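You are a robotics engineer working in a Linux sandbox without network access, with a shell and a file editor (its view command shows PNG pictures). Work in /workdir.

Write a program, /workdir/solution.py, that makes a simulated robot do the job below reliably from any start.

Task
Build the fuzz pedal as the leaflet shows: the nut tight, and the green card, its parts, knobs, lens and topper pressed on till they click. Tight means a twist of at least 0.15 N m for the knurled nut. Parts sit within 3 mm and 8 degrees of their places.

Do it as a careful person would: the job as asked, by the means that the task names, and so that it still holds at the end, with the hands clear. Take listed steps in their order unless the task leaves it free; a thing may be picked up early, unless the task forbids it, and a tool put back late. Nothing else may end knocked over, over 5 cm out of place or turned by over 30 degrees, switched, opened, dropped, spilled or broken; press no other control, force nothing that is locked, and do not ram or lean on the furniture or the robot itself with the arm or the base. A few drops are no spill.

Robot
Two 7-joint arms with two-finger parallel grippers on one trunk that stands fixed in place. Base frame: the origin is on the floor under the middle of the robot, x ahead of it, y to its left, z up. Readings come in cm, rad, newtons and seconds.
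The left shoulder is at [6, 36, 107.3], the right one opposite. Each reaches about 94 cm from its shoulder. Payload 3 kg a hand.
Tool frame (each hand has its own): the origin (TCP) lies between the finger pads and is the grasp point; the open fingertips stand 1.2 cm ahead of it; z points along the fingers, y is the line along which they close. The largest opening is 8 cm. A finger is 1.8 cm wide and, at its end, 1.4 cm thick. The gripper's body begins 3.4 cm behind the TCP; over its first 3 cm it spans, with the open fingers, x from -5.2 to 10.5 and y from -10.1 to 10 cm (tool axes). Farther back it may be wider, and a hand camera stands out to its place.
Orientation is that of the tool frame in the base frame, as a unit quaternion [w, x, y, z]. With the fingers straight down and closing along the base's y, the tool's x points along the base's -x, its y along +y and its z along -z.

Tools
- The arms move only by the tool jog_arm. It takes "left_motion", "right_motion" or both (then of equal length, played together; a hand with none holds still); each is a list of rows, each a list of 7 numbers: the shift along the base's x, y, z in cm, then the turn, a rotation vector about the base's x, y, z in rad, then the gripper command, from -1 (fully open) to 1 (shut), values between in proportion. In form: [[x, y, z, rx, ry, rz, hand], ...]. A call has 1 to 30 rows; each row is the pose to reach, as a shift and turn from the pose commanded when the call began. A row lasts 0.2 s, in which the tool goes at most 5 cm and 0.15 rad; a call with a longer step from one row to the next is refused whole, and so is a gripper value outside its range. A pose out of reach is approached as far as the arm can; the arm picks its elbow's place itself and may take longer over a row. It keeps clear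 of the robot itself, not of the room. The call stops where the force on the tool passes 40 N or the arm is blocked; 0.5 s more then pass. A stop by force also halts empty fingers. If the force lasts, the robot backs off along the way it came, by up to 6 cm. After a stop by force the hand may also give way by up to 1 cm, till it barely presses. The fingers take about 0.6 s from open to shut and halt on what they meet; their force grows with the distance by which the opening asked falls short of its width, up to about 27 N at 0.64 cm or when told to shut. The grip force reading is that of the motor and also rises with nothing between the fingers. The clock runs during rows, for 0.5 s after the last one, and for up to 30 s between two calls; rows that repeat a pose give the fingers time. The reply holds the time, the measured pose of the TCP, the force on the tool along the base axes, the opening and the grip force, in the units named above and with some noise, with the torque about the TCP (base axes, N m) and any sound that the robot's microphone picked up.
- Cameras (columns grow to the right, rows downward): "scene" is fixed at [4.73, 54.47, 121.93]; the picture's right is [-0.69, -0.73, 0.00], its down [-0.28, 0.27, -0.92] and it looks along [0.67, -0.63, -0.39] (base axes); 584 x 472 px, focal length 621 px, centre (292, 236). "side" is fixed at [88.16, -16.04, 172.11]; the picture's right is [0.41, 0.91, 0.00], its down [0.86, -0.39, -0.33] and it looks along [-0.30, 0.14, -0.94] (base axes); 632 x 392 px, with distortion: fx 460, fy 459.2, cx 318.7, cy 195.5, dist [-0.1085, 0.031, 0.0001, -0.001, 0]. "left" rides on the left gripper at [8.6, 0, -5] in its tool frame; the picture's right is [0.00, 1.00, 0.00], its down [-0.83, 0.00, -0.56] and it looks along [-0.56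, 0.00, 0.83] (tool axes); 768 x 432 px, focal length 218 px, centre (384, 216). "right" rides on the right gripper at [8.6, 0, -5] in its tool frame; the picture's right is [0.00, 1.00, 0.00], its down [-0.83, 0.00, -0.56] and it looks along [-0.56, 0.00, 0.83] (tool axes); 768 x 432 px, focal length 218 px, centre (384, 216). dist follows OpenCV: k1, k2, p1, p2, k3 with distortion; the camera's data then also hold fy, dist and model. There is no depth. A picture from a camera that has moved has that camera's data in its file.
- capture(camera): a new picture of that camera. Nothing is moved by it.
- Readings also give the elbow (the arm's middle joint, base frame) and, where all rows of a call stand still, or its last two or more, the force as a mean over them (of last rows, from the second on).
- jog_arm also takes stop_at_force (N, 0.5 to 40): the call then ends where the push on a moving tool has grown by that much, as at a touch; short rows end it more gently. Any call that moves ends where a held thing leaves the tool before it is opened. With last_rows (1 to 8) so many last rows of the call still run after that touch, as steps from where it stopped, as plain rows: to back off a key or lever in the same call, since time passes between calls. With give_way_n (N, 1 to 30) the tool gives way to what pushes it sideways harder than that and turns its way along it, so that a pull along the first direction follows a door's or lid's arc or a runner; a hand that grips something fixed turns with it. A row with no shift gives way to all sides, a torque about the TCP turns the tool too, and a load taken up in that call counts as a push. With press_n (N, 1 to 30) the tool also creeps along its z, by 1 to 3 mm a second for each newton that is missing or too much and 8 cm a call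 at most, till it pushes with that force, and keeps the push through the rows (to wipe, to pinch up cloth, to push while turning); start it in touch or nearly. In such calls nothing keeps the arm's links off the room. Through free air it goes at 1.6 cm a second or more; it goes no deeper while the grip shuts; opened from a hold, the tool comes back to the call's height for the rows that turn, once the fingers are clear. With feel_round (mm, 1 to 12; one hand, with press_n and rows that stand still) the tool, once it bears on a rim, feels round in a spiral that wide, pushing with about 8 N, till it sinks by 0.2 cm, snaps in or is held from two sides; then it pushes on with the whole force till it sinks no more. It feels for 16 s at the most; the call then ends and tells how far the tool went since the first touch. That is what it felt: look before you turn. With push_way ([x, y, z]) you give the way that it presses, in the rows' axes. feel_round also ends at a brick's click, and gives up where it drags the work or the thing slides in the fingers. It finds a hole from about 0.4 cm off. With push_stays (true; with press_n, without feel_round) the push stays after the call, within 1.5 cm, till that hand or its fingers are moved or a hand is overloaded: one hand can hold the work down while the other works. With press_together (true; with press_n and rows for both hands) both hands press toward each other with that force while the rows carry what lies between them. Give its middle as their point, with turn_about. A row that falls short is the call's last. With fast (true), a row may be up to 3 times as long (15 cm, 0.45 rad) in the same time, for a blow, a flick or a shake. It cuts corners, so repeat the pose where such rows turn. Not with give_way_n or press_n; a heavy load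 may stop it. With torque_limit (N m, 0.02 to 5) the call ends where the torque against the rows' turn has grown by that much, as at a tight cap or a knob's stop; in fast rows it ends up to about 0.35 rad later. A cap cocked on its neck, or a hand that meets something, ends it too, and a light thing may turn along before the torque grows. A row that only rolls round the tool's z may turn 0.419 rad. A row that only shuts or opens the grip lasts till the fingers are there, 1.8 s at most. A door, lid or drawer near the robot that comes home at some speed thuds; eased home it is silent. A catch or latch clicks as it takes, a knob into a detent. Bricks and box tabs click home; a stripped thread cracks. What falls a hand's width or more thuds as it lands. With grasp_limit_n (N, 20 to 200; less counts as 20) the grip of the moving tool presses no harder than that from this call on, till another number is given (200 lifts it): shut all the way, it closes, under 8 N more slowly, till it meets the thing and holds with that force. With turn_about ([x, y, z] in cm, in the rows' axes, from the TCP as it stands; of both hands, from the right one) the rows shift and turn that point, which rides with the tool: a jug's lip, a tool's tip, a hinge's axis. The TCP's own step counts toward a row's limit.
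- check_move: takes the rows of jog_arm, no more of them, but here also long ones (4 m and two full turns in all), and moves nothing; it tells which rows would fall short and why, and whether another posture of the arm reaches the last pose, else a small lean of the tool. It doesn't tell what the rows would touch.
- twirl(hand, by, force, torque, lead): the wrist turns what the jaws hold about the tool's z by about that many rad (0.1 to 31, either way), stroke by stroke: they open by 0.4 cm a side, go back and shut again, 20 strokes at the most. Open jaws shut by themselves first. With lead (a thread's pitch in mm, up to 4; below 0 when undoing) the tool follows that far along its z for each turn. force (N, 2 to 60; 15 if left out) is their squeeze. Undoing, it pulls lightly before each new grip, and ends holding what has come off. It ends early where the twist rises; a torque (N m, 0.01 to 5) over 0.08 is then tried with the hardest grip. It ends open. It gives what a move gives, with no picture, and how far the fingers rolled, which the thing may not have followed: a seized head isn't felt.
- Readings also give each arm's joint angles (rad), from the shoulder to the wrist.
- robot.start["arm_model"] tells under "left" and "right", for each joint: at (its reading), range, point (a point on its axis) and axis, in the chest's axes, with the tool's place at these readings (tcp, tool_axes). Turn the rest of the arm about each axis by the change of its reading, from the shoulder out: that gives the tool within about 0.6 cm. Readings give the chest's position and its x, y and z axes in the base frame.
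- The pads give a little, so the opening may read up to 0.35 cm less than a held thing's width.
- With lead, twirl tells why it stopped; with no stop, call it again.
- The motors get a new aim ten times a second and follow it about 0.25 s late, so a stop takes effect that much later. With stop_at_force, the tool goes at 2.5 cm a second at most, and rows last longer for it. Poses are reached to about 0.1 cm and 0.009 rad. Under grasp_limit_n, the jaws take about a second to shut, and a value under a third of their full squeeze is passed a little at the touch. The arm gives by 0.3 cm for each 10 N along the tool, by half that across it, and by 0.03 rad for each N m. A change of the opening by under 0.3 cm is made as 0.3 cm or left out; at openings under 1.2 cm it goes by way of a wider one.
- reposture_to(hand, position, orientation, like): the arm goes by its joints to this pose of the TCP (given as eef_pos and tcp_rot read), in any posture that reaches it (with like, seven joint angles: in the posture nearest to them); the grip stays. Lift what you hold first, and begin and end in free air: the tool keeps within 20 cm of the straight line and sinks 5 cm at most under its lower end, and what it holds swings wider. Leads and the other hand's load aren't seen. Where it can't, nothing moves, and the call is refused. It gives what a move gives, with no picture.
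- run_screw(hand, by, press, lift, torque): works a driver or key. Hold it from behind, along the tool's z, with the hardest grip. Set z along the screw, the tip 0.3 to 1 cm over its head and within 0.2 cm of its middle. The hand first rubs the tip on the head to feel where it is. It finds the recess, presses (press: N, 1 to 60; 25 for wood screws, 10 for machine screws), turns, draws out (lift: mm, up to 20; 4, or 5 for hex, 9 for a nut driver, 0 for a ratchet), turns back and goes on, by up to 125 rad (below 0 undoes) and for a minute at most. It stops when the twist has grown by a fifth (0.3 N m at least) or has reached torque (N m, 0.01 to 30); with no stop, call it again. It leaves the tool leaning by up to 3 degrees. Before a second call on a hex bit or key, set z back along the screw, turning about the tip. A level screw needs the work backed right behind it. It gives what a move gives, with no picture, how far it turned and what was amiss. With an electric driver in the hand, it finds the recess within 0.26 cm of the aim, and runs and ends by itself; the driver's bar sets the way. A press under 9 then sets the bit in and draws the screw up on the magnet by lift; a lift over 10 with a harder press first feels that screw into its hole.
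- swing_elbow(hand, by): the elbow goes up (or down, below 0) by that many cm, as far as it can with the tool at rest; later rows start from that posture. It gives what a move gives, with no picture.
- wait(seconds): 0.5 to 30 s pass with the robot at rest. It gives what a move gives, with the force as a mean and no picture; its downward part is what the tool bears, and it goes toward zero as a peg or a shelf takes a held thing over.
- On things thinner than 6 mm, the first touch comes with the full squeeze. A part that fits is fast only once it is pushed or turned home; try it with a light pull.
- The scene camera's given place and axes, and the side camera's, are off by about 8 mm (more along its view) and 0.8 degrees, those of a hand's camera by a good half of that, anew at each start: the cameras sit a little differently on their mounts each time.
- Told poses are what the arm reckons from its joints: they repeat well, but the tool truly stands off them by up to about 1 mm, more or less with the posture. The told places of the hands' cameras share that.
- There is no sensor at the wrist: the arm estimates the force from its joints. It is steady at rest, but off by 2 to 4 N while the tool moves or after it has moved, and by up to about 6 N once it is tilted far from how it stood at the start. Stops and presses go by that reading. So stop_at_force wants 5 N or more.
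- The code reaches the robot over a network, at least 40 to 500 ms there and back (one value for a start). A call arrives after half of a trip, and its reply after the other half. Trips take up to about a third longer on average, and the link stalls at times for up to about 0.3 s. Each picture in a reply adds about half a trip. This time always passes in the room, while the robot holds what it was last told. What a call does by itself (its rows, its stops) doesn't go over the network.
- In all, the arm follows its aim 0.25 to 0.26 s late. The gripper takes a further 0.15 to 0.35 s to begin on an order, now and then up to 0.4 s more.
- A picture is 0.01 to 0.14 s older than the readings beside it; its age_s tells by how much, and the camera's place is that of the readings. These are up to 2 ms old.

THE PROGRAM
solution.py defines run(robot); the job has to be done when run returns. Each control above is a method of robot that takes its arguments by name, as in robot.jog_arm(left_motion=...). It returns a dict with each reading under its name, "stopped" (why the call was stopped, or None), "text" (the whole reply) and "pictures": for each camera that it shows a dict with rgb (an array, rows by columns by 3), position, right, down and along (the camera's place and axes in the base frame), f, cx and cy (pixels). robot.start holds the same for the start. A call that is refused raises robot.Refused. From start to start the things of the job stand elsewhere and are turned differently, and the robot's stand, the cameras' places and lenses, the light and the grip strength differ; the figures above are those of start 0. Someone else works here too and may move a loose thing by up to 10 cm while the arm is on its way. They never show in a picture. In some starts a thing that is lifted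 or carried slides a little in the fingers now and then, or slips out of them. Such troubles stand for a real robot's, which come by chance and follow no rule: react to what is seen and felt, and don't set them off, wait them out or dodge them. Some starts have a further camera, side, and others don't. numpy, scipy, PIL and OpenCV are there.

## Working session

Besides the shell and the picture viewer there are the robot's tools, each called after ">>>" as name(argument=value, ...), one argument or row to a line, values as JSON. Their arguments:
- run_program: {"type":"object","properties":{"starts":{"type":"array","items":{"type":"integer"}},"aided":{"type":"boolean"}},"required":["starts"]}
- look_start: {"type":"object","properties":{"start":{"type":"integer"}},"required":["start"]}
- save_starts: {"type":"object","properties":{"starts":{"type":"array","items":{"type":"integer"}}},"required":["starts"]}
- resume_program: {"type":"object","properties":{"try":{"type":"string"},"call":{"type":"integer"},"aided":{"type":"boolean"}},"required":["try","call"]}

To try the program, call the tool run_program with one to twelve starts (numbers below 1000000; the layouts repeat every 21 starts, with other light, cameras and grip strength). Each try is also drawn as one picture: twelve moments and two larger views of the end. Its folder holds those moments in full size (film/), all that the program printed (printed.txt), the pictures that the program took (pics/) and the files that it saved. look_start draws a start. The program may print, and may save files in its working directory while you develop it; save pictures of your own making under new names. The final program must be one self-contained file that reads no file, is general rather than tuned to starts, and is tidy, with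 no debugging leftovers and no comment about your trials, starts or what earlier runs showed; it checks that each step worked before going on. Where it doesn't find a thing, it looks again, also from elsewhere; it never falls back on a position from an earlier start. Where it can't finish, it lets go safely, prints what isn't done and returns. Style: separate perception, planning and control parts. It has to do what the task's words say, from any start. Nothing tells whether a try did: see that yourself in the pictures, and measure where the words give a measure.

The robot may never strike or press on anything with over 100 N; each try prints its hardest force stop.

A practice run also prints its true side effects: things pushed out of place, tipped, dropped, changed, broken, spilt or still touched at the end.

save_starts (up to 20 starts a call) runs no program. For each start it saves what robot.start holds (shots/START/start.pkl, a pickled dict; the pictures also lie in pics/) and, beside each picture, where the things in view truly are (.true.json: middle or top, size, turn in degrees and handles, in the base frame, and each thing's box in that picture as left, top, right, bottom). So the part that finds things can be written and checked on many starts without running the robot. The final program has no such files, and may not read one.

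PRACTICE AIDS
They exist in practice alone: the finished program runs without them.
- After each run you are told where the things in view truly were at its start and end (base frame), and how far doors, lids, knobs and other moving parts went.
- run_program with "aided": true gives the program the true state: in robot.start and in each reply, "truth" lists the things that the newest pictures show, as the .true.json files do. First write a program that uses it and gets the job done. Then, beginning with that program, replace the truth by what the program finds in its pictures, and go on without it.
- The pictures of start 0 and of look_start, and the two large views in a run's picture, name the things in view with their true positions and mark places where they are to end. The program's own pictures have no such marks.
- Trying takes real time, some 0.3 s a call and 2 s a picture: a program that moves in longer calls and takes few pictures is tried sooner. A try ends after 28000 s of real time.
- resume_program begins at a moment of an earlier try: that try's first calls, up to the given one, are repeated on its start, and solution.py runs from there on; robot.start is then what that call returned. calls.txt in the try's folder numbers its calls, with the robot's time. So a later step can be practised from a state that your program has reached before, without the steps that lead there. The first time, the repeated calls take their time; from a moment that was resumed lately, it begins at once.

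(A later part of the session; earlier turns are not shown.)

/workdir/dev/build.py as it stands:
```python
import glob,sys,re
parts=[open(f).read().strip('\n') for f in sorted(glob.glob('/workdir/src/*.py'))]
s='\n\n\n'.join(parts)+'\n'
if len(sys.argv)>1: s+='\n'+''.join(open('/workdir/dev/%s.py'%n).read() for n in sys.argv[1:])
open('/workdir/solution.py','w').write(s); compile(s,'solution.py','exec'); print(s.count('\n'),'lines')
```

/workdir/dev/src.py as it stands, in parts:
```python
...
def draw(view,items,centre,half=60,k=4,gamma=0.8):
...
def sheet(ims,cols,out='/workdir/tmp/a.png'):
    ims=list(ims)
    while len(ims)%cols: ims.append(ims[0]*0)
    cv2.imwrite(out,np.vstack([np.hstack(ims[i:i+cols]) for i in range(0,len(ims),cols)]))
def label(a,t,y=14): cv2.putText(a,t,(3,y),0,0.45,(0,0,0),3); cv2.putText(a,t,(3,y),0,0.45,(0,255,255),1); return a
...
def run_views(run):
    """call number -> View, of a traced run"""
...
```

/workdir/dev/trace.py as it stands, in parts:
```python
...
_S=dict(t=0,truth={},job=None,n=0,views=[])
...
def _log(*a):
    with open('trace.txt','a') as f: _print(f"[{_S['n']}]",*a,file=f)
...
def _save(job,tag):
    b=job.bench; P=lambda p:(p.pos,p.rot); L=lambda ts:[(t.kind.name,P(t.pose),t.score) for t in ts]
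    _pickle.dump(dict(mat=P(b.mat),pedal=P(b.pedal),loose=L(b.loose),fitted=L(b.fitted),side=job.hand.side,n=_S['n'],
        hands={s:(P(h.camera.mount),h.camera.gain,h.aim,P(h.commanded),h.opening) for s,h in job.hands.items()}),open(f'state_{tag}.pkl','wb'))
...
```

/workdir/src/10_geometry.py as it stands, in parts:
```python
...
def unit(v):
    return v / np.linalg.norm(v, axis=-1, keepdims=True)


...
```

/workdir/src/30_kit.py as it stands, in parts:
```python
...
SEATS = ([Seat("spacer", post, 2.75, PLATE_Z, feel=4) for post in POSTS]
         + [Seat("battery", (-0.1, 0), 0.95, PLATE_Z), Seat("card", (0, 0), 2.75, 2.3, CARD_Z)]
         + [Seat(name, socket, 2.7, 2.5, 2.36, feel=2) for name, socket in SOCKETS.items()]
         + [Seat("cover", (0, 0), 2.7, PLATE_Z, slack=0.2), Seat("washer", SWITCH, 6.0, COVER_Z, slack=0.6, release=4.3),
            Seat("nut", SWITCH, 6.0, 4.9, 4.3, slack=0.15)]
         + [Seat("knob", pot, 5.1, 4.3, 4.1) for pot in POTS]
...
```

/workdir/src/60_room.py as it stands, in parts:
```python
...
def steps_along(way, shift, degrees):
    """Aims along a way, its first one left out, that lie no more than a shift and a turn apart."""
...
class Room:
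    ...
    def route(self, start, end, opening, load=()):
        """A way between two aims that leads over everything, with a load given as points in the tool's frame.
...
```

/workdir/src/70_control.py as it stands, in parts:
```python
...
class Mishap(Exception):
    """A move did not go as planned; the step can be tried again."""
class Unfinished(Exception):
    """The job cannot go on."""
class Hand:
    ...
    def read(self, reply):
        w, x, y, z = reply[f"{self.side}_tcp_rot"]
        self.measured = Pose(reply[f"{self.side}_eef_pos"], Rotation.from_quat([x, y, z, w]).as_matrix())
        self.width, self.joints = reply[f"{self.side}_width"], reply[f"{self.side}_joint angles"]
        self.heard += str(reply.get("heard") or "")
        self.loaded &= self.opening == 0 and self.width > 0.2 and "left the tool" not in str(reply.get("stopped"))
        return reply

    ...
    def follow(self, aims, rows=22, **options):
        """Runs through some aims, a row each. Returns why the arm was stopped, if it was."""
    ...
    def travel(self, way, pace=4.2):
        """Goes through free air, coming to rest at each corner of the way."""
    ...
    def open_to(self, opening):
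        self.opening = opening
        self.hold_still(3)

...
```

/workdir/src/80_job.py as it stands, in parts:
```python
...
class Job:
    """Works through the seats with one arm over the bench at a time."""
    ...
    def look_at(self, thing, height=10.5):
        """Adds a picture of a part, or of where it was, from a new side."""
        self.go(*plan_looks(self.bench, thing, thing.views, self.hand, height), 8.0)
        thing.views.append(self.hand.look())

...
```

View /workdir/runs/030_start63/film.png

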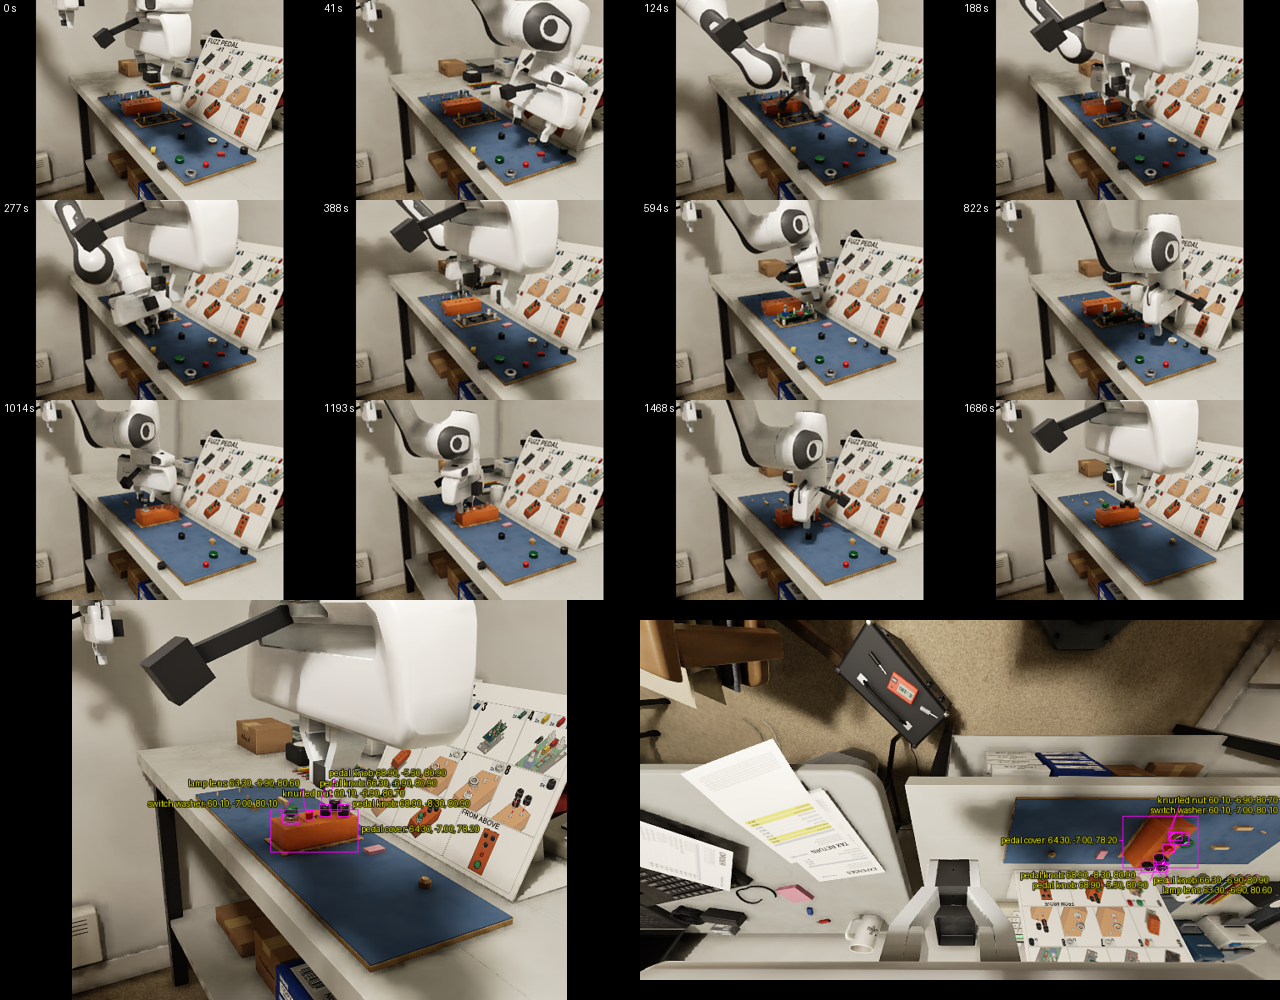

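```bash
cd /workdir; awk '/===== 1 spacer/,/===== 2 /' runs/030_start70/trace.txt | cut -c1-190; echo; awk '/===== 1 spacer/,/===== 3 /' runs/030_start73/trace.txt | cut -c1-190; echo; awk '/===== 15 /,/===== 16 /' runs/030_start63/trace.txt | cut -c1-190
```

```text
[74] ===== 1 spacer cpu52 l [0.7, 0.9, 0.1, 1.3, 0.2, 1.1, -2.0]
[77]  see spacer (-9.69,19.40,0.96) yaw-4 t0 s0.88 v1  TRUE d[0.1, -0.1, -0.1] y36 t0
[82]  FIT l c0.4 d0.81 p0.0 w1.00 (-9.69,19.39,1.41)y-47p0 > (5.60,2.00,1.70)y-45p0  TRUE d[0.1, -0.1, -0.1] y36 t0
[86] Trying again: the fingers missed the spacer.
[87]   straighten left [1.1, 0.3, -0.4, 2.4, 0.3, 0.4, -0.4]
[90]   -> [0.3, -0.2, 0.1, 2.4, 0.0, 1.0, 0.4]
[97]  NOT spacer (-9.69,19.39,0.99) yaw-6 t0 s-0.10 v2  TRUE d[1.1, -2.7, -0.1] y42 t0
[97]   straighten left [-0.3, 0.3, 0.9, 2.5, -0.1, 0.6, -1.9]
[101]   -> [0.3, -0.2, 0.1, 2.4, 0.0, 1.0, 0.4]
[105]  see spacer (-8.66,16.83,0.96) yaw9 t0 s0.89 v1  TRUE d[0.0, -0.1, -0.1] y42 t0
[111]  FIT l c0.4 d0.81 p0.0 w0.99 (-8.66,16.81,1.41)y-30p0 > (5.60,2.00,1.70)y-30p0  TRUE d[0.0, -0.1, -0.1] y42 t0
[116]   load w0.87  TRUE d[0.1, -0.0, -0.0] y41 t0
[118]     jog 7 (5.60,1.99,1.75) F [2.0, -0.0, 1.0] w0.87  touch   
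[118]   let go (5.59,1.99,0.35)
[128]  see spacer (5.61,1.94,1.23) yaw8 t0 s0.62 v2  TRUE d[0.0, -0.1, -0.0] y41 t0
[128] ===== 2 spacer cpu60 l [1.0, 0.8, -0.4, 1.5, 0.0, 0.7, 1.2]

[74] ===== 1 spacer cpu87 r [0.3, 1.0, 0.1, 1.2, -0.3, 0.7, 0.5]
[79]  see spacer (10.43,24.23,0.99) yaw2 t0 s0.75 v1  TRUE d[-0.0, -0.0, -0.1] y173 t0
[85]  FIT l c2.7 d0.66 p0.0 w1.00 (9.99,24.34,1.59)y-15p-20 > (5.16,2.12,1.85)y-15p-20  TRUE d[-0.0, -0.0, -0.1] y173 t0
[91]   load w0.93  TRUE d[0.3, -0.1, 0.1] y-146 t0
[93]     jog 7 (5.23,2.11,4.21) F [-2.0, 1.0, 2.0] w0.93  touch   
[94]     jog feel (5.56,2.08,1.83) F [-2.0, 1.0, 1.0] w0.93  sank/held [' [0.29, 0.01, -2.4]']  
[94]   let go (6.00,1.96,0.28)
[110]  see spacer (6.35,1.84,1.24) yaw4 t0 s0.58 v3  TRUE d[-0.1, 0.1, -0.0] y-146 t0
[114]  FIT r c2.6 d0.78 p0.4 w1.00 (6.20,1.90,1.85)y-14p-20 > (5.45,2.00,1.86)y-0p-20  TRUE d[-0.1, 0.0, -0.0] y-146 t0
[119]   load w0.93  TRUE d[-0.1, -0.0, -0.2] y-133 t0
[121]     jog 7 (5.45,2.05,2.07) F [0.0, 0.0, -1.0] w0.93  touch   
[121]   let go (5.60,2.05,0.51)
[132]  see spacer (5.58,2.05,1.24) yaw19 t0 s0.84 v2  TRUE d[0.0, -0.0, -0.0] y-133 t0
[132] ===== 2 spacer cpu90 r [0.3, 1.0, 0.1, 1.1, -0.1, 0.7, -0.1]
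[143]  NOT spacer (4.83,36.12,-0.01) yaw-4 t0 s0.02 v3  TRUE d[7.8, -0.2, -0.1] y13 t0
[146]  see spacer (-9.88,36.61,-0.02) yaw-2 t0 s0.78 v1  TRUE d[-0.0, -0.0, -0.1] y-73 t0
[151]  FIT l c1.0 d0.81 p0.0 w1.00 (-9.88,36.61,0.43)y-44p0 > (-5.60,-2.00,1.70)y-45p0  TRUE d[-0.0, -0.0, -0.1] y-73 t0
[156]   load w0.89  TRUE d[-0.1, -0.0, -0.0] y-73 t0
[158]     jog 7 (-5.52,-2.03,1.73) F [-2.0, -1.0, 1.0] w0.89  touch   
[158]   let go (-5.52,-2.03,0.33)
[168]  see spacer (-5.50,-1.95,1.21) yaw-1 t1 s0.66 v2  TRUE d[-0.0, -0.0, -0.0] y-73 t0
[168] ===== 3 spacer cpu96 l [1.0, 1.0, -0.4, 1.3, 0.3, 0.7, 0.5]

[723] ===== 15 topper cpu102 r [0.5, 0.7, -0.0, 1.7, 0.0, 0.7, 1.0]
[729]  NOT topper (-7.10,-25.42,0.53) yaw-6 t0 s-0.37 v2 
[732]  see topper (1.66,-27.27,0.53) yaw-4 t0 s0.84 v1 
[737]  FIT r c0.2 d0.83 p0.0 w2.18 (1.65,-27.26,1.32)y30p0 > (-4.20,0.00,6.80)y30p0 
[742]   load w2.14 
[744]     jog 7 (-4.18,0.00,6.71) F [2.0, 1.0, 3.0] w2.14  touch   
[744]   let go (-4.18,0.00,5.41)
[752]  see topper (-4.18,0.05,6.04) yaw-4 t0 s0.62 v2 
[756]   push 20 proud 0.26 snap
[756] ===== 16 lens cpu104 r [0.1, 0.6, 0.4, 2.0, -0.4, 0.7, -1.4]
```

```bash
cd /workdir; for f in runs/02[2-7]_*/trace.txt runs/030_*/trace.txt; do awk -v f=$f '/ FIT | MAT /{p=$0} /=====/{k=$4} /left the tool/{if($0!~/Trying/){print substr(f,6,12),k; print "   ",substr(p,1,120); print "   ",substr($0,1,100); n=1}} /see|NOT/{if(n){print "   ",substr($0,1,130); if($0~/see/)n=0}}' $f; done | cut -c1-135 | head -70
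```

```text
022_start1/t spacer
    [100]  FIT l c0.4 d0.81 p0.0 w1.00 (-9.30,30.59,1.42)y-45p0 > (-5.60,-2.00,1.70)y-45p0  TRUE d[0.0, -0.0, -0.1] y-110 t0
    [104]     jog  (-8.11,20.75,6.06) F [-1.0, 3.0, 2.0] w0.0  the held thing left the tool   
    [111]  NOT spacer (-8.11,20.75,5.61) yaw-1 t0 s-0.37 v2  TRUE d[-0.7, 5.4, -4.7] y-115 t0
    [114]  see spacer (-8.74,26.18,0.98) yaw-1 t0 s0.92 v1  TRUE d[-0.0, -0.0, -0.1] y-115 t0
022_start1/t spacer
    [143]  FIT l c0.6 d0.80 p0.0 w0.99 (-7.11,39.00,0.78)y-60p0 > (-5.60,2.00,2.07)y-60p0  TRUE d[0.0, -0.0, -0.1] y-128 t0
    [147]     jog  (-6.75,31.70,6.92) F [0.0, 1.0, -1.0] w0.0  the held thing left the tool   
    [154]  NOT spacer (-6.75,31.70,6.10) yaw1 t0 s-0.17 v2  TRUE d[-0.4, 5.2, -6.2] y-128 t0
    [157]  see spacer (-7.12,36.90,-0.04) yaw0 t0 s0.68 v1  TRUE d[0.0, -0.0, -0.1] y-128 t0
023_start11/ knob
    [493]  FIT r c0.9 d0.75 p0.0 w1.86 (4.78,-16.59,1.32)y-78p0 > (4.60,1.70,5.62)y90p0  TRUE d[0.1, 0.0, -0.0] y-169 t0
    [497]     jog  (4.78,-13.53,7.98) F [0.0, 1.0, -1.0] w0.0  the held thing left the tool   
    [505]  NOT knob (4.59,-13.30,7.39) yaw-139 t0 s-0.06 v2  TRUE d[0.1, -1.3, -6.7] y-169 t0
    [508]  see knob (4.63,-14.56,0.75) yaw-167 t0 s0.84 v1  TRUE d[0.0, -0.0, -0.1] y-169 t0
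023_start9/t battery
    [170]  MAT l c4.7 d0.29 p2.2 w5.13 (11.16,25.38,1.65)y-0p-10 > (4.55,27.16,1.84)y-60p-32  TRUE d[0.0, 0.0, 0.1] y44 t23
    [174]     jog  (11.13,25.36,4.39) F [-0.0, -0.0, -0.0] w4.21  the held thing left the tool   
    [178]  see battery (11.96,25.59,0.65) yaw-10 t18 s0.66 v1  TRUE d[0.1, -0.1, -0.2] y-9 t15
027_start15/ card
    [172]  FIT l c1.6 d0.78 p1.6 w5.00 (-0.00,19.23,1.45)y0p0 > (0.00,0.00,2.83)y0p0  TRUE d[0.0, -0.0, 1.8] y0 t0
    [176]     jog  (0.09,8.65,6.02) F [0.0, 2.0, 0.0] w2.68  the held thing left the tool   
    [183]  NOT card (0.09,8.65,5.57) yaw0 t0 s-0.36 v2  TRUE d[-0.1, 7.6, -2.5] y0 t61
030_start63/ knob
    [648]  FIT r c0.6 d0.75 p0.0 w1.86 (-5.89,-17.42,1.32)y133p0 > (4.81,1.61,5.63)y45p0  TRUE d[-0.0, -0.0, -0.0] y88 t0
    [652]     jog  (-1.85,-10.17,7.88) F [0.0, 0.0, -0.0] w0.0  the held thing left the tool   
    [662]  NOT knob (-1.80,-10.46,7.29) yaw54 t0 s-0.38 v2  TRUE d[-1.5, -3.1, -6.6] y76 t0
    [665]  see knob (-3.28,-13.47,0.73) yaw76 t0 s0.92 v1  TRUE d[-0.0, -0.1, -0.0] y76 t0
030_start73/ knob
    [606]  FIT r c2.0 d0.75 p0.0 w1.86 (-4.16,-25.24,1.32)y53p0 > (4.60,1.70,5.62)y-90p0  TRUE d[-0.0, -0.0, -0.0] y143 t0
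    [610]     jog  (-0.60,-14.41,7.83) F [2.0, 0.0, -1.0] w0.0  the held thing left the tool   
    [620]  NOT knob (-0.30,-14.43,7.24) yaw85 t0 s-0.31 v2  TRUE d[-0.9, -2.6, -6.5] y87 t0
    [623]  see knob (-1.28,-17.02,0.73) yaw87 t0 s0.92 v1  TRUE d[0.1, 0.0, -0.0] y87 t0
030_start73/ topper
    [717]  FIT r c1.0 d0.79 p0.0 w2.21 (9.81,-26.51,1.32)y1p0 > (-4.20,-0.00,6.77)y0p0  TRUE d[0.1, 0.0, -0.0] y102 t0
    [721]     jog  (1.34,-10.24,8.68) F [1.0, 1.0, -2.0] w0.0  the held thing left the tool   
    [732]  NOT topper (1.34,-10.24,7.92) yaw5 t0 s-0.39 v2  TRUE d[2.1, -4.2, -7.4] y102 t0
    [736]  see topper (3.50,-14.45,0.51) yaw-2 t0 s0.90 v1  TRUE d[-0.0, 0.1, -0.0] y102 t0
```

```bash
cd /workdir; cat > dev/drop.py <<'EOF'
# practice: lets the card or cover go part way through its first carry
import os as _os
_N=int(_os.getcwd().split('start')[-1].split('_')[0]); _CFG={}; exec(open('/workdir/dev/drop_cfg.py').read(),_CFG); _C=_CFG['cfg'](_N)
_carry=Job.carry
def _dropping(j,grip,room,aim):
    h,t=j.hand,grip.thing
    if t.kind.name!=_C['kind'] or _S.get('dropped'): return _carry(j,grip,room,aim)
    _S['dropped']=True
    way=room.route(h.aim,aim,grip.width,grip.held(t.kind.skin)); a=way[0]; d=unit((aim-a)*[1,1,0,0,0]); d=np.array(_C.get('dir',d))
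    h.travel([a],3.0); h.follow(steps_along([a,a+d*_C['d']+_C.get('by',0)],3.0,5)); h.opening=8.0
    h.follow([h.aim+d*k for k in(1.5,3,4.5,4.5)]); h.open_to(0.); h.loaded=False; t.pose=h.measured@grip.held
    _log('DROPPED',_C); raise Mishap('dropped on purpose')
Job.carry=_dropping
SEATS[:]=[s for s in SEATS if s.kind.name in _C['seats']]
if _C.get('look_only'):
    _find=Job.find
    def _f(j,seat,thing):
        if not _S.get('dropped'): return _find(j,seat,thing)
        _save(j,'drop'); thing.views=[]
        for h in(10.5,10.5,17,17,17): j.look_at(thing,h)
        _log('TRUTH',[t for t in _S['truth'] if _C['kind'] in t['name']]); raise Unfinished('looked')
    Job.find=_f
EOF
cat > dev/drop_cfg.py <<'EOF'
def cfg(n):
    if n<93: return dict(kind='card',d=[1,2.5,4,5,6,8,10.5,12.5][n-85],seats=['card'],look_only=True)
    return dict(kind='cover',d=[1,2,3,4,5,6.5,8,9.5][(n-93)%8],seats=['spacer','card','cover'],look_only=True)
EOF
python3 dev/build.py trace drop
```

```text
2076 lines
```

>>> run_program(
  starts=[85,86,87,88,89,90,91,92],
  aided=true,
)

```text
start 85: the program ran to its end; ended at 150 s after 87 calls; force stops 0; side effects: none; picture: runs/031_start85/film.png
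truly, at the start (base frame, cm): pedal battery middle [71.1, 18.6, 76.9], turned -95.0 degrees; board spacer middle [53.1, 9.2, 75.9], turned -169.0 degrees; board spacer middle [54.9, 18.6, 76.9], turned 160.0 degrees; board spacer middle [73.1, 11.2, 76.9], turned -137.0 degrees; board spacer middle [57.1, 27.0, 75.9], turned 141.0 degrees; pedal cover middle [62.2, -4.3, 77.8], turned -90.0 degrees; switch washer middle [70.0, -33.5, 77.0], turned -90.0 degrees; pedal circuit card middle [64.2, 7.2, 78.8], turned -90.0 degrees; chip middle [53.8, -30.0, 76.4], turned -46.0 degrees; film capacitor middle [64.4, -20.5, 76.6], turned -90.0 degrees; film capacitor middle [76.0, -25.9, 75.6], turned 7.0 degrees; knurled nut middle [58.3, -44.2, 76.4], turned 13.0 degrees; pedal knob middle [57.3, -36.0, 76.7], turned 53.0 degrees; pedal knob middle [52.3, -39.3, 75.7], turned 28.0 degrees; pedal knob middle [52.3, -19.9, 75.7], turned -121.0 degrees; lamp lens middle [64.7, -43.5, 76.5], turned 122.0 degrees
truly, at the end (base frame, cm): pedal battery middle [71.1, 18.6, 76.9], turned -95.0 degrees; board spacer middle [53.1, 9.2, 75.9], turned -169.0 degrees; board spacer middle [54.9, 18.6, 76.9], turned 160.0 degrees; board spacer middle [73.1, 11.2, 76.9], turned -137.0 degrees; board spacer middle [57.1, 27.0, 75.9], turned 141.0 degrees; pedal cover middle [62.2, -4.3, 77.8], turned -90.0 degrees; switch washer middle [70.0, -33.5, 77.0], turned -90.0 degrees; pedal circuit card middle [64.2, 4.7, 78.6], turned -90.0 degrees; chip middle [53.8, -30.0, 76.4], turned -46.0 degrees; film capacitor middle [64.4, -20.5, 76.6], turned -90.0 degrees; film capacitor middle [76.0, -25.9, 75.6], turned 7.0 degrees; knurled nut middle [58.3, -44.2, 76.4], turned 13.0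 degrees; pedal knob middle [57.3, -36.0, 76.7], turned 53.0 degrees; pedal knob middle [52.3, -39.3, 75.7], turned 28.0 degrees; pedal knob middle [52.3, -19.9, 75.7], turned -121.0 degrees; lamp lens middle [64.7, -43.5, 76.5], turned 122.0 degrees
Stopped: looked. Not done: card.

start 86: the program ran to its end; ended at 169 s after 91 calls; force stops 0; side effects: none; picture: runs/031_start86/film.png
truly, at the start (base frame, cm): pedal battery middle [62.6, 30.5, 76.9], turned -147.0 degrees; board spacer middle [58.2, 23.2, 76.9], turned -163.0 degrees; board spacer middle [65.4, 15.4, 75.9], turned 17.0 degrees; board spacer middle [44.2, 32.0, 75.9], turned -14.0 degrees; board spacer middle [47.5, 30.4, 76.9], turned 28.0 degrees; pedal cover middle [54.2, 8.8, 77.8], turned -90.0 degrees; switch washer middle [60.0, -23.5, 77.0], turned -90.0 degrees; pedal circuit card middle [54.2, 17.2, 78.8], turned -90.0 degrees; chip middle [64.3, -26.6, 76.4], turned 51.0 degrees; film capacitor middle [62.7, -30.4, 76.4], turned 158.0 degrees; film capacitor middle [57.5, -32.1, 76.4], turned 166.0 degrees; knurled nut middle [52.2, -28.4, 76.4], turned 71.0 degrees; pedal knob middle [60.0, -17.0, 76.7], turned -90.0 degrees; pedal knob middle [42.6, -15.5, 75.7], turned -20.0 degrees; pedal knob middle [41.6, -12.5, 75.9], turned -78.0 degrees; lamp lens middle [65.9, -12.1, 75.6], turned -92.0 degrees
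truly, at the end (base frame, cm): pedal battery middle [62.6, 30.5, 76.9], turned -147.0 degrees; board spacer middle [58.2, 23.2, 76.9], turned -163.0 degrees; board spacer middle [65.4, 15.4, 75.9], turned 17.0 degrees; board spacer middle [44.2, 32.0, 75.9], turned -14.0 degrees; board spacer middle [47.5, 30.4, 76.9], turned 28.0 degrees; pedal cover middle [54.2, 8.8, 77.8], turned -90.0 degrees; switch washer middle [60.0, -23.5, 77.0], turned -90.0 degrees; pedal circuit card middle [54.1, 16.7, 77.7], turned 98.0 degrees; chip middle [64.3, -26.6, 76.4], turned 51.0 degrees; film capacitor middle [62.7, -30.4, 76.4], turned 158.0 degrees; film capacitor middle [57.5, -32.1, 76.4], turned 166.0 degrees; knurled nut middle [52.2, -28.4, 76.4], turned 71.0 degrees; pedal knob middle [60.0, -17.0, 76.7], turned -90.0 degrees; pedal knob middle [42.6, -15.5, 75.7], turned -20.0 degrees; pedal knob middle [41.6, -12.5, 75.9], turned -78.0 degrees; lamp lens middle [65.9, -12.1, 75.6], turned -92.0 degrees
Stopped: looked. Not done: card.

start 87: the program ran to its end; ended at 162 s after 85 calls; force stops 0; side effects: none; picture: runs/031_start87/film.png
truly, at the start (base frame, cm): pedal battery middle [72.5, 18.0, 75.9], turned -12.0 degrees; board spacer middle [56.4, 28.2, 75.9], turned -35.0 degrees; board spacer middle [65.5, 27.9, 75.9], turned -61.0 degrees; board spacer middle [50.4, 25.0, 76.9], turned -99.0 degrees; board spacer middle [52.6, 31.6, 75.9], turned -110.0 degrees; pedal cover middle [59.2, 3.8, 77.8], turned -90.0 degrees; switch washer middle [65.0, -28.5, 77.0], turned -90.0 degrees; pedal circuit card middle [59.2, 12.2, 78.8], turned -90.0 degrees; chip middle [65.4, -15.5, 77.0], turned -90.0 degrees; film capacitor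 middle [50.1, -36.7, 76.4], turned -128.0 degrees; film capacitor middle [56.7, -38.9, 76.4], turned 38.0 degrees; knurled nut middle [59.2, -28.5, 76.4], turned -90.0 degrees; pedal knob middle [64.1, -34.7, 76.7], turned -142.0 degrees; pedal knob middle [58.4, -34.7, 76.7], turned 85.0 degrees; pedal knob middle [51.4, -31.1, 76.7], turned 24.0 degrees; lamp lens middle [68.0, -36.8, 76.5], turned -167.0 degrees
truly, at the end (base frame, cm): pedal battery middle [72.5, 18.0, 75.9], turned -12.0 degrees; board spacer middle [56.4, 28.2, 75.9], turned -35.0 degrees; board spacer middle [65.5, 27.9, 75.9], turned -61.0 degrees; board spacer middle [50.4, 25.0, 76.9], turned -99.0 degrees; board spacer middle [52.6, 31.6, 75.9], turned -110.0 degrees; pedal cover middle [59.2, 3.8, 77.8], turned -90.0 degrees; switch washer middle [65.0, -28.5, 77.0], turned -90.0 degrees; pedal circuit card middle [59.0, 4.5, 81.6], turned -89.0 degrees; chip middle [65.4, -15.5, 77.0], turned -90.0 degrees; film capacitor middle [50.1, -36.7, 76.4], turned -128.0 degrees; film capacitor middle [56.7, -38.9, 76.4], turned 38.0 degrees; knurled nut middle [59.2, -28.5, 76.4], turned -90.0 degrees; pedal knob middle [64.1, -34.7, 76.7], turned -142.0 degrees; pedal knob middle [58.4, -34.7, 76.7], turned 85.0 degrees; pedal knob middle [51.4, -31.1, 76.7], turned 24.0 degrees; lamp lens middle [68.0, -36.8, 76.5], turned -167.0 degrees
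Stopped: looked. Not done: card.

start 88: the program ran to its end; ended at 157 s after 85 calls; force stops 0; side effects: none; picture: runs/031_start88/film.png
truly, at the start (base frame, cm): pedal battery middle [67.4, 17.2, 75.9], turned -103.0 degrees; board spacer middle [44.1, 13.2, 76.9], turned 135.0 degrees; board spacer middle [45.4, 25.5, 75.9], turned -29.0 degrees; board spacer middle [45.5, 4.1, 76.9], turned 65.0 degrees; board spacer middle [58.4, 11.9, 76.9], turned -145.0 degrees; pedal cover middle [54.2, -1.2, 77.8], turned -90.0 degrees; switch washer middle [60.0, -33.5, 77.0], turned -90.0 degrees; pedal circuit card middle [54.2, 7.2, 78.8], turned -90.0 degrees; chip middle [64.5, -11.9, 76.4], turned 42.0 degrees; film capacitor middle [44.8, -12.0, 76.4], turned 105.0 degrees; film capacitor middle [42.7, -31.5, 75.4], turned 19.0 degrees; knurled nut middle [44.1, -42.8, 76.4], turned 0.0 degrees; pedal knob middle [60.1, -39.4, 76.7], turned 173.0 degrees; pedal knob middle [41.7, -21.6, 75.9], turned 99.0 degrees; pedal knob middle [53.7, -39.0, 76.7], turned -159.0 degrees; lamp lens middle [50.0, -42.8, 76.5], turned -170.0 degrees
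truly, at the end (base frame, cm): pedal battery middle [67.4, 17.2, 75.9], turned -103.0 degrees; board spacer middle [44.1, 13.2, 76.9], turned 135.0 degrees; board spacer middle [45.4, 25.5, 75.9], turned -29.0 degrees; board spacer middle [45.5, 4.1, 76.9], turned 65.0 degrees; board spacer middle [58.4, 11.9, 76.9], turned -145.0 degrees; pedal cover middle [54.2, -1.2, 77.8], turned -90.0 degrees; switch washer middle [60.0, -33.5, 77.0], turned -90.0 degrees; pedal circuit card middle [54.1, -0.6, 81.6], turned -88.0 degrees; chip middle [64.5, -11.9, 76.4], turned 41.0 degrees; film capacitor middle [44.8, -12.0, 76.4], turned 105.0 degrees; film capacitor middle [42.7, -31.5, 75.4], turned 19.0 degrees; knurled nut middle [44.1, -42.8, 76.4], turned 0.0 degrees; pedal knob middle [60.1, -39.4, 76.7], turned 173.0 degrees; pedal knob middle [41.7, -21.6, 75.9], turned 99.0 degrees; pedal knob middle [53.7, -39.0, 76.7], turned -159.0 degrees; lamp lens middle [50.0, -42.8, 76.5], turned -170.0 degrees
Stopped: looked. Not done: card.

start 89: the program ran to its end; ended at 157 s after 85 calls; force stops 0; side effects: none; picture: runs/031_start89/film.png
truly, at the start (base frame, cm): pedal battery middle [59.8, 31.5, 76.9], turned 132.0 degrees; board spacer middle [81.7, 20.4, 75.9], turned 123.0 degrees; board spacer middle [59.2, 38.7, 75.9], turned 8.0 degrees; board spacer middle [78.0, 17.8, 76.9], turned 7.0 degrees; board spacer middle [79.7, 38.9, 75.9], turned 42.0 degrees; pedal cover middle [69.2, 13.8, 77.8], turned -90.0 degrees; switch washer middle [75.0, -18.5, 77.0], turned -90.0 degrees; pedal circuit card middle [69.2, 22.2, 78.8], turned -90.0 degrees; chip middle [75.4, -5.5, 77.0], turned -90.0 degrees; film capacitor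 middle [71.2, -27.9, 76.4], turned 79.0 degrees; film capacitor middle [56.4, -9.1, 75.4], turned -52.0 degrees; knurled nut middle [57.7, -21.0, 75.9], turned -65.0 degrees; pedal knob middle [75.4, -25.2, 76.7], turned 120.0 degrees; pedal knob middle [67.8, -24.1, 76.7], turned 57.0 degrees; pedal knob middle [76.4, -29.1, 76.7], turned 118.0 degrees; lamp lens middle [60.5, -26.9, 76.5], turned 48.0 degrees
truly, at the end (base frame, cm): pedal battery middle [59.8, 31.5, 76.9], turned 132.0 degrees; board spacer middle [81.7, 20.4, 75.9], turned 123.0 degrees; board spacer middle [59.2, 38.7, 75.9], turned 8.0 degrees; board spacer middle [78.0, 17.8, 76.9], turned 7.0 degrees; board spacer middle [79.7, 38.9, 75.9], turned 42.0 degrees; pedal cover middle [69.2, 13.8, 77.8], turned -90.0 degrees; switch washer middle [75.0, -18.5, 77.0], turned -90.0 degrees; pedal circuit card middle [69.0, 14.6, 81.6], turned -89.0 degrees; chip middle [75.4, -5.5, 77.0], turned -90.0 degrees; film capacitor middle [71.2, -27.9, 76.4], turned 80.0 degrees; film capacitor middle [56.4, -9.1, 75.4], turned -52.0 degrees; knurled nut middle [57.7, -21.0, 75.9], turned -65.0 degrees; pedal knob middle [75.4, -25.2, 76.7], turned 120.0 degrees; pedal knob middle [67.8, -24.1, 76.7], turned 57.0 degrees; pedal knob middle [76.4, -29.1, 76.7], turned 118.0 degrees; lamp lens middle [60.5, -26.9, 76.5], turned 48.0 degrees
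Stopped: looked. Not done: card.

start 90: the program ran to its end; ended at 161 s after 92 calls; force stops 0; side effects: none; picture: runs/031_start90/film.png
truly, at the start (base frame, cm): pedal battery middle [53.0, 34.6, 76.9], turned -85.0 degrees; board spacer middle [65.8, 21.3, 75.9], turned -32.0 degrees; board spacer middle [55.3, 39.4, 75.9], turned 24.0 degrees; board spacer middle [66.0, 28.2, 75.9], turned -68.0 degrees; board spacer middle [63.9, 36.9, 75.9], turned 79.0 degrees; pedal cover middle [50.3, 10.8, 77.8], turned -93.0 degrees; switch washer middle [60.0, -18.5, 77.0], turned -90.0 degrees; pedal circuit card middle [54.2, 22.2, 78.8], turned -90.0 degrees; chip middle [64.2, 3.2, 76.4], turned 58.0 degrees; film capacitor middle [65.8, -17.9, 75.6], turned 0.0 degrees; film capacitor middle [48.4, -5.5, 76.6], turned -90.0 degrees; knurled nut middle [42.9, -23.7, 76.0], turned -176.0 degrees; pedal knob middle [58.9, -25.6, 76.7], turned -83.0 degrees; pedal knob middle [42.7, -16.8, 75.9], turned -109.0 degrees; pedal knob middle [50.1, -28.3, 76.7], turned -43.0 degrees; lamp lens middle [63.8, -21.8, 76.5], turned 75.0 degrees
truly, at the end (base frame, cm): pedal battery middle [53.0, 34.6, 76.9], turned -85.0 degrees; board spacer middle [65.8, 21.3, 75.9], turned -32.0 degrees; board spacer middle [55.3, 39.4, 75.9], turned 24.0 degrees; board spacer middle [66.0, 28.2, 75.9], turned -68.0 degrees; board spacer middle [63.9, 36.9, 75.9], turned 79.0 degrees; pedal cover middle [50.3, 10.8, 77.8], turned -93.0 degrees; switch washer middle [60.0, -18.5, 77.0], turned -90.0 degrees; pedal circuit card middle [54.1, 13.3, 81.6], turned -89.0 degrees; chip middle [64.2, 3.2, 76.4], turned 58.0 degrees; film capacitor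 middle [65.8, -17.9, 75.6], turned 0.0 degrees; film capacitor middle [48.4, -5.5, 76.6], turned -90.0 degrees; knurled nut middle [43.0, -23.7, 76.0], turned -176.0 degrees; pedal knob middle [58.9, -25.6, 76.7], turned -83.0 degrees; pedal knob middle [42.7, -16.8, 75.9], turned -109.0 degrees; pedal knob middle [50.1, -28.3, 76.7], turned -43.0 degrees; lamp lens middle [63.8, -21.8, 76.5], turned 75.0 degrees
Stopped: looked. Not done: card.

start 91: the program ran to its end; ended at 154 s after 84 calls; force stops 0; side effects: none; picture: runs/031_start91/film.png
truly, at the start (base frame, cm): pedal battery middle [66.4, 22.1, 75.9], turned -163.0 degrees; board spacer middle [62.1, 3.9, 76.9], turned -86.0 degrees; board spacer middle [59.2, 24.1, 75.9], turned -155.0 degrees; board spacer middle [56.4, 12.2, 76.9], turned 128.0 degrees; board spacer middle [44.5, 7.3, 76.9], turned -54.0 degrees; pedal cover middle [54.2, -1.2, 77.8], turned -90.0 degrees; switch washer middle [60.0, -33.5, 77.0], turned -90.0 degrees; pedal circuit card middle [54.2, 7.2, 78.8], turned -90.0 degrees; chip middle [55.2, -36.9, 76.4], turned -127.0 degrees; film capacitor middle [58.4, -43.9, 76.4], turned 119.0 degrees; film capacitor middle [42.5, -23.4, 75.4], turned -155.0 degrees; knurled nut middle [43.2, -39.4, 76.1], turned 1.0 degrees; pedal knob middle [49.0, -37.9, 76.7], turned 90.0 degrees; pedal knob middle [63.0, -38.7, 76.7], turned 119.0 degrees; pedal knob middle [42.6, -33.5, 75.7], turned -69.0 degrees; lamp lens middle [49.2, -44.9, 76.5], turned -10.0 degrees
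truly, at the end (base frame, cm): pedal battery middle [66.4, 22.1, 75.9], turned -163.0 degrees; board spacer middle [62.1, 3.9, 76.9], turned -86.0 degrees; board spacer middle [59.2, 24.1, 75.9], turned -155.0 degrees; board spacer middle [56.4, 12.2, 76.9], turned 128.0 degrees; board spacer middle [44.5, 7.3, 76.9], turned -54.0 degrees; pedal cover middle [54.2, -1.2, 77.8], turned -90.0 degrees; switch washer middle [60.0, -33.5, 77.0], turned -90.0 degrees; pedal circuit card middle [54.0, -7.5, 77.7], turned 85.0 degrees; chip middle [55.2, -36.9, 76.4], turned -127.0 degrees; film capacitor middle [58.4, -43.9, 76.4], turned 119.0 degrees; film capacitor middle [42.5, -23.4, 75.4], turned -155.0 degrees; knurled nut middle [43.2, -39.4, 76.1], turned 1.0 degrees; pedal knob middle [49.0, -37.9, 76.7], turned 90.0 degrees; pedal knob middle [63.0, -38.7, 76.7], turned 119.0 degrees; pedal knob middle [42.6, -33.5, 75.7], turned -69.0 degrees; lamp lens middle [49.2, -44.9, 76.5], turned -10.0 degrees
Stopped: looked. Not done: card.

start 92: the program ran to its end; ended at 142 s after 85 calls; force stops 0; side effects: none; picture: runs/031_start92/film.png
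truly, at the start (base frame, cm): pedal battery middle [70.6, 2.4, 76.6], turned 63.0 degrees; board spacer middle [55.1, 26.9, 75.9], turned -84.0 degrees; board spacer middle [49.8, 12.7, 76.9], turned -2.0 degrees; board spacer middle [59.0, 12.7, 76.9], turned -107.0 degrees; board spacer middle [72.8, 15.6, 75.9], turned 104.0 degrees; pedal cover middle [59.2, -1.2, 77.8], turned -90.0 degrees; switch washer middle [65.0, -33.5, 77.0], turned -90.0 degrees; pedal circuit card middle [59.2, 7.2, 78.8], turned -90.0 degrees; chip middle [54.1, -40.8, 76.4], turned -111.0 degrees; film capacitor middle [47.0, -20.5, 75.4], turned -11.0 degrees; film capacitor middle [46.4, -13.9, 75.4], turned -35.0 degrees; knurled nut middle [47.8, -31.4, 75.9], turned 130.0 degrees; pedal knob middle [55.8, -37.4, 76.7], turned -94.0 degrees; pedal knob middle [47.5, -26.2, 76.1], turned -138.0 degrees; pedal knob middle [53.4, -27.0, 76.7], turned -90.0 degrees; lamp lens middle [69.0, -36.3, 76.5], turned -72.0 degrees
truly, at the end (base frame, cm): pedal battery middle [70.6, 2.4, 76.6], turned 63.0 degrees; board spacer middle [55.1, 26.9, 75.9], turned -84.0 degrees; board spacer middle [49.8, 12.7, 76.9], turned -2.0 degrees; board spacer middle [59.0, 12.7, 76.9], turned -107.0 degrees; board spacer middle [72.8, 15.6, 75.9], turned 104.0 degrees; pedal cover middle [59.2, -1.2, 77.8], turned -90.0 degrees; switch washer middle [65.0, -33.5, 77.0], turned -90.0 degrees; pedal circuit card middle [59.3, -6.8, 78.3], turned -90.0 degrees; chip middle [54.1, -40.8, 76.4], turned -111.0 degrees; film capacitor middle [47.0, -20.5, 75.4], turned -11.0 degrees; film capacitor middle [46.4, -13.9, 75.4], turned -35.0 degrees; knurled nut middle [47.8, -31.4, 75.9], turned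 130.0 degrees; pedal knob middle [55.8, -37.4, 76.7], turned -94.0 degrees; pedal knob middle [47.5, -26.2, 76.1], turned -138.0 degrees; pedal knob middle [53.4, -27.0, 76.7], turned -90.0 degrees; lamp lens middle [69.0, -36.3, 76.5], turned -72.0 degrees
Stopped: looked. Not done: card.
```

```bash
cd /workdir; for s in 85 86 87 88 89 90 91 92; do grep TRUTH runs/031_start$s/trace.txt | cut -c1-200; done
cat > tmp/v1.py <<'EOF'
exec(open('/workdir/dev/src.py').read())
ims=[]
for s in (85,86,91,92):
    V=run_views(f'031_start{s}')
    for n in V.list[-5:][::2]:
        v=V[n]; t=[t for t in V[V.list[-1]].truth if 'card' in t['name']][0]
        ims.append(label(draw(v,[],t['centre'],half=130,k=1.5 and 2)[::1,::1],f'{s} {n}'))
ims=[cv2.resize(a,(330,330),interpolation=cv2.INTER_AREA) for a in ims]
sheet([ims[3*i+j] for j in range(3) for i in range(4)],4)
EOF
python3 tmp/v1.py
```

```text
[82] TRUTH [{'name': 'pedal circuit card', 'centre': [64.2, 4.7, 78.6], 'size': [5.0, 12.2, 3.8], 'yaw': -90.0, 'tilt': 20, 'foot_top_z': [76.0, 81.3]}]
[86] TRUTH [{'name': 'pedal circuit card', 'centre': [54.1, 16.7, 77.7], 'size': [5.0, 12.2, 3.8], 'yaw': 98.0, 'tilt': 117, 'foot_top_z': [74.4, 81.1]}]
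[80] TRUTH [{'name': 'pedal circuit card', 'centre': [59.0, 4.5, 81.6], 'size': [5.0, 12.2, 3.8], 'yaw': -89.0, 'tilt': 0, 'foot_top_z': [79.7, 83.5]}]
[80] TRUTH [{'name': 'pedal circuit card', 'centre': [54.1, -0.6, 81.6], 'size': [5.0, 12.2, 3.8], 'yaw': -88.0, 'tilt': 0, 'foot_top_z': [79.7, 83.5]}]
[80] TRUTH [{'name': 'pedal circuit card', 'centre': [69.0, 14.6, 81.6], 'size': [5.0, 12.2, 3.8], 'yaw': -89.0, 'tilt': 0, 'foot_top_z': [79.7, 83.5]}]
[87] TRUTH [{'name': 'pedal circuit card', 'centre': [54.1, 13.3, 81.6], 'size': [5.0, 12.2, 3.8], 'yaw': -89.0, 'tilt': 0, 'foot_top_z': [79.7, 83.5]}]
[79] TRUTH [{'name': 'pedal circuit card', 'centre': [54.0, -7.5, 77.7], 'size': [5.0, 12.2, 3.8], 'yaw': 85.0, 'tilt': 118, 'foot_top_z': [74.3, 81.1]}]
[80] TRUTH [{'name': 'pedal circuit card', 'centre': [59.3, -6.8, 78.3], 'size': [5.0, 12.2, 3.8], 'yaw': -90.0, 'tilt': 9, 'foot_top_z': [76.0, 80.6]}]
```

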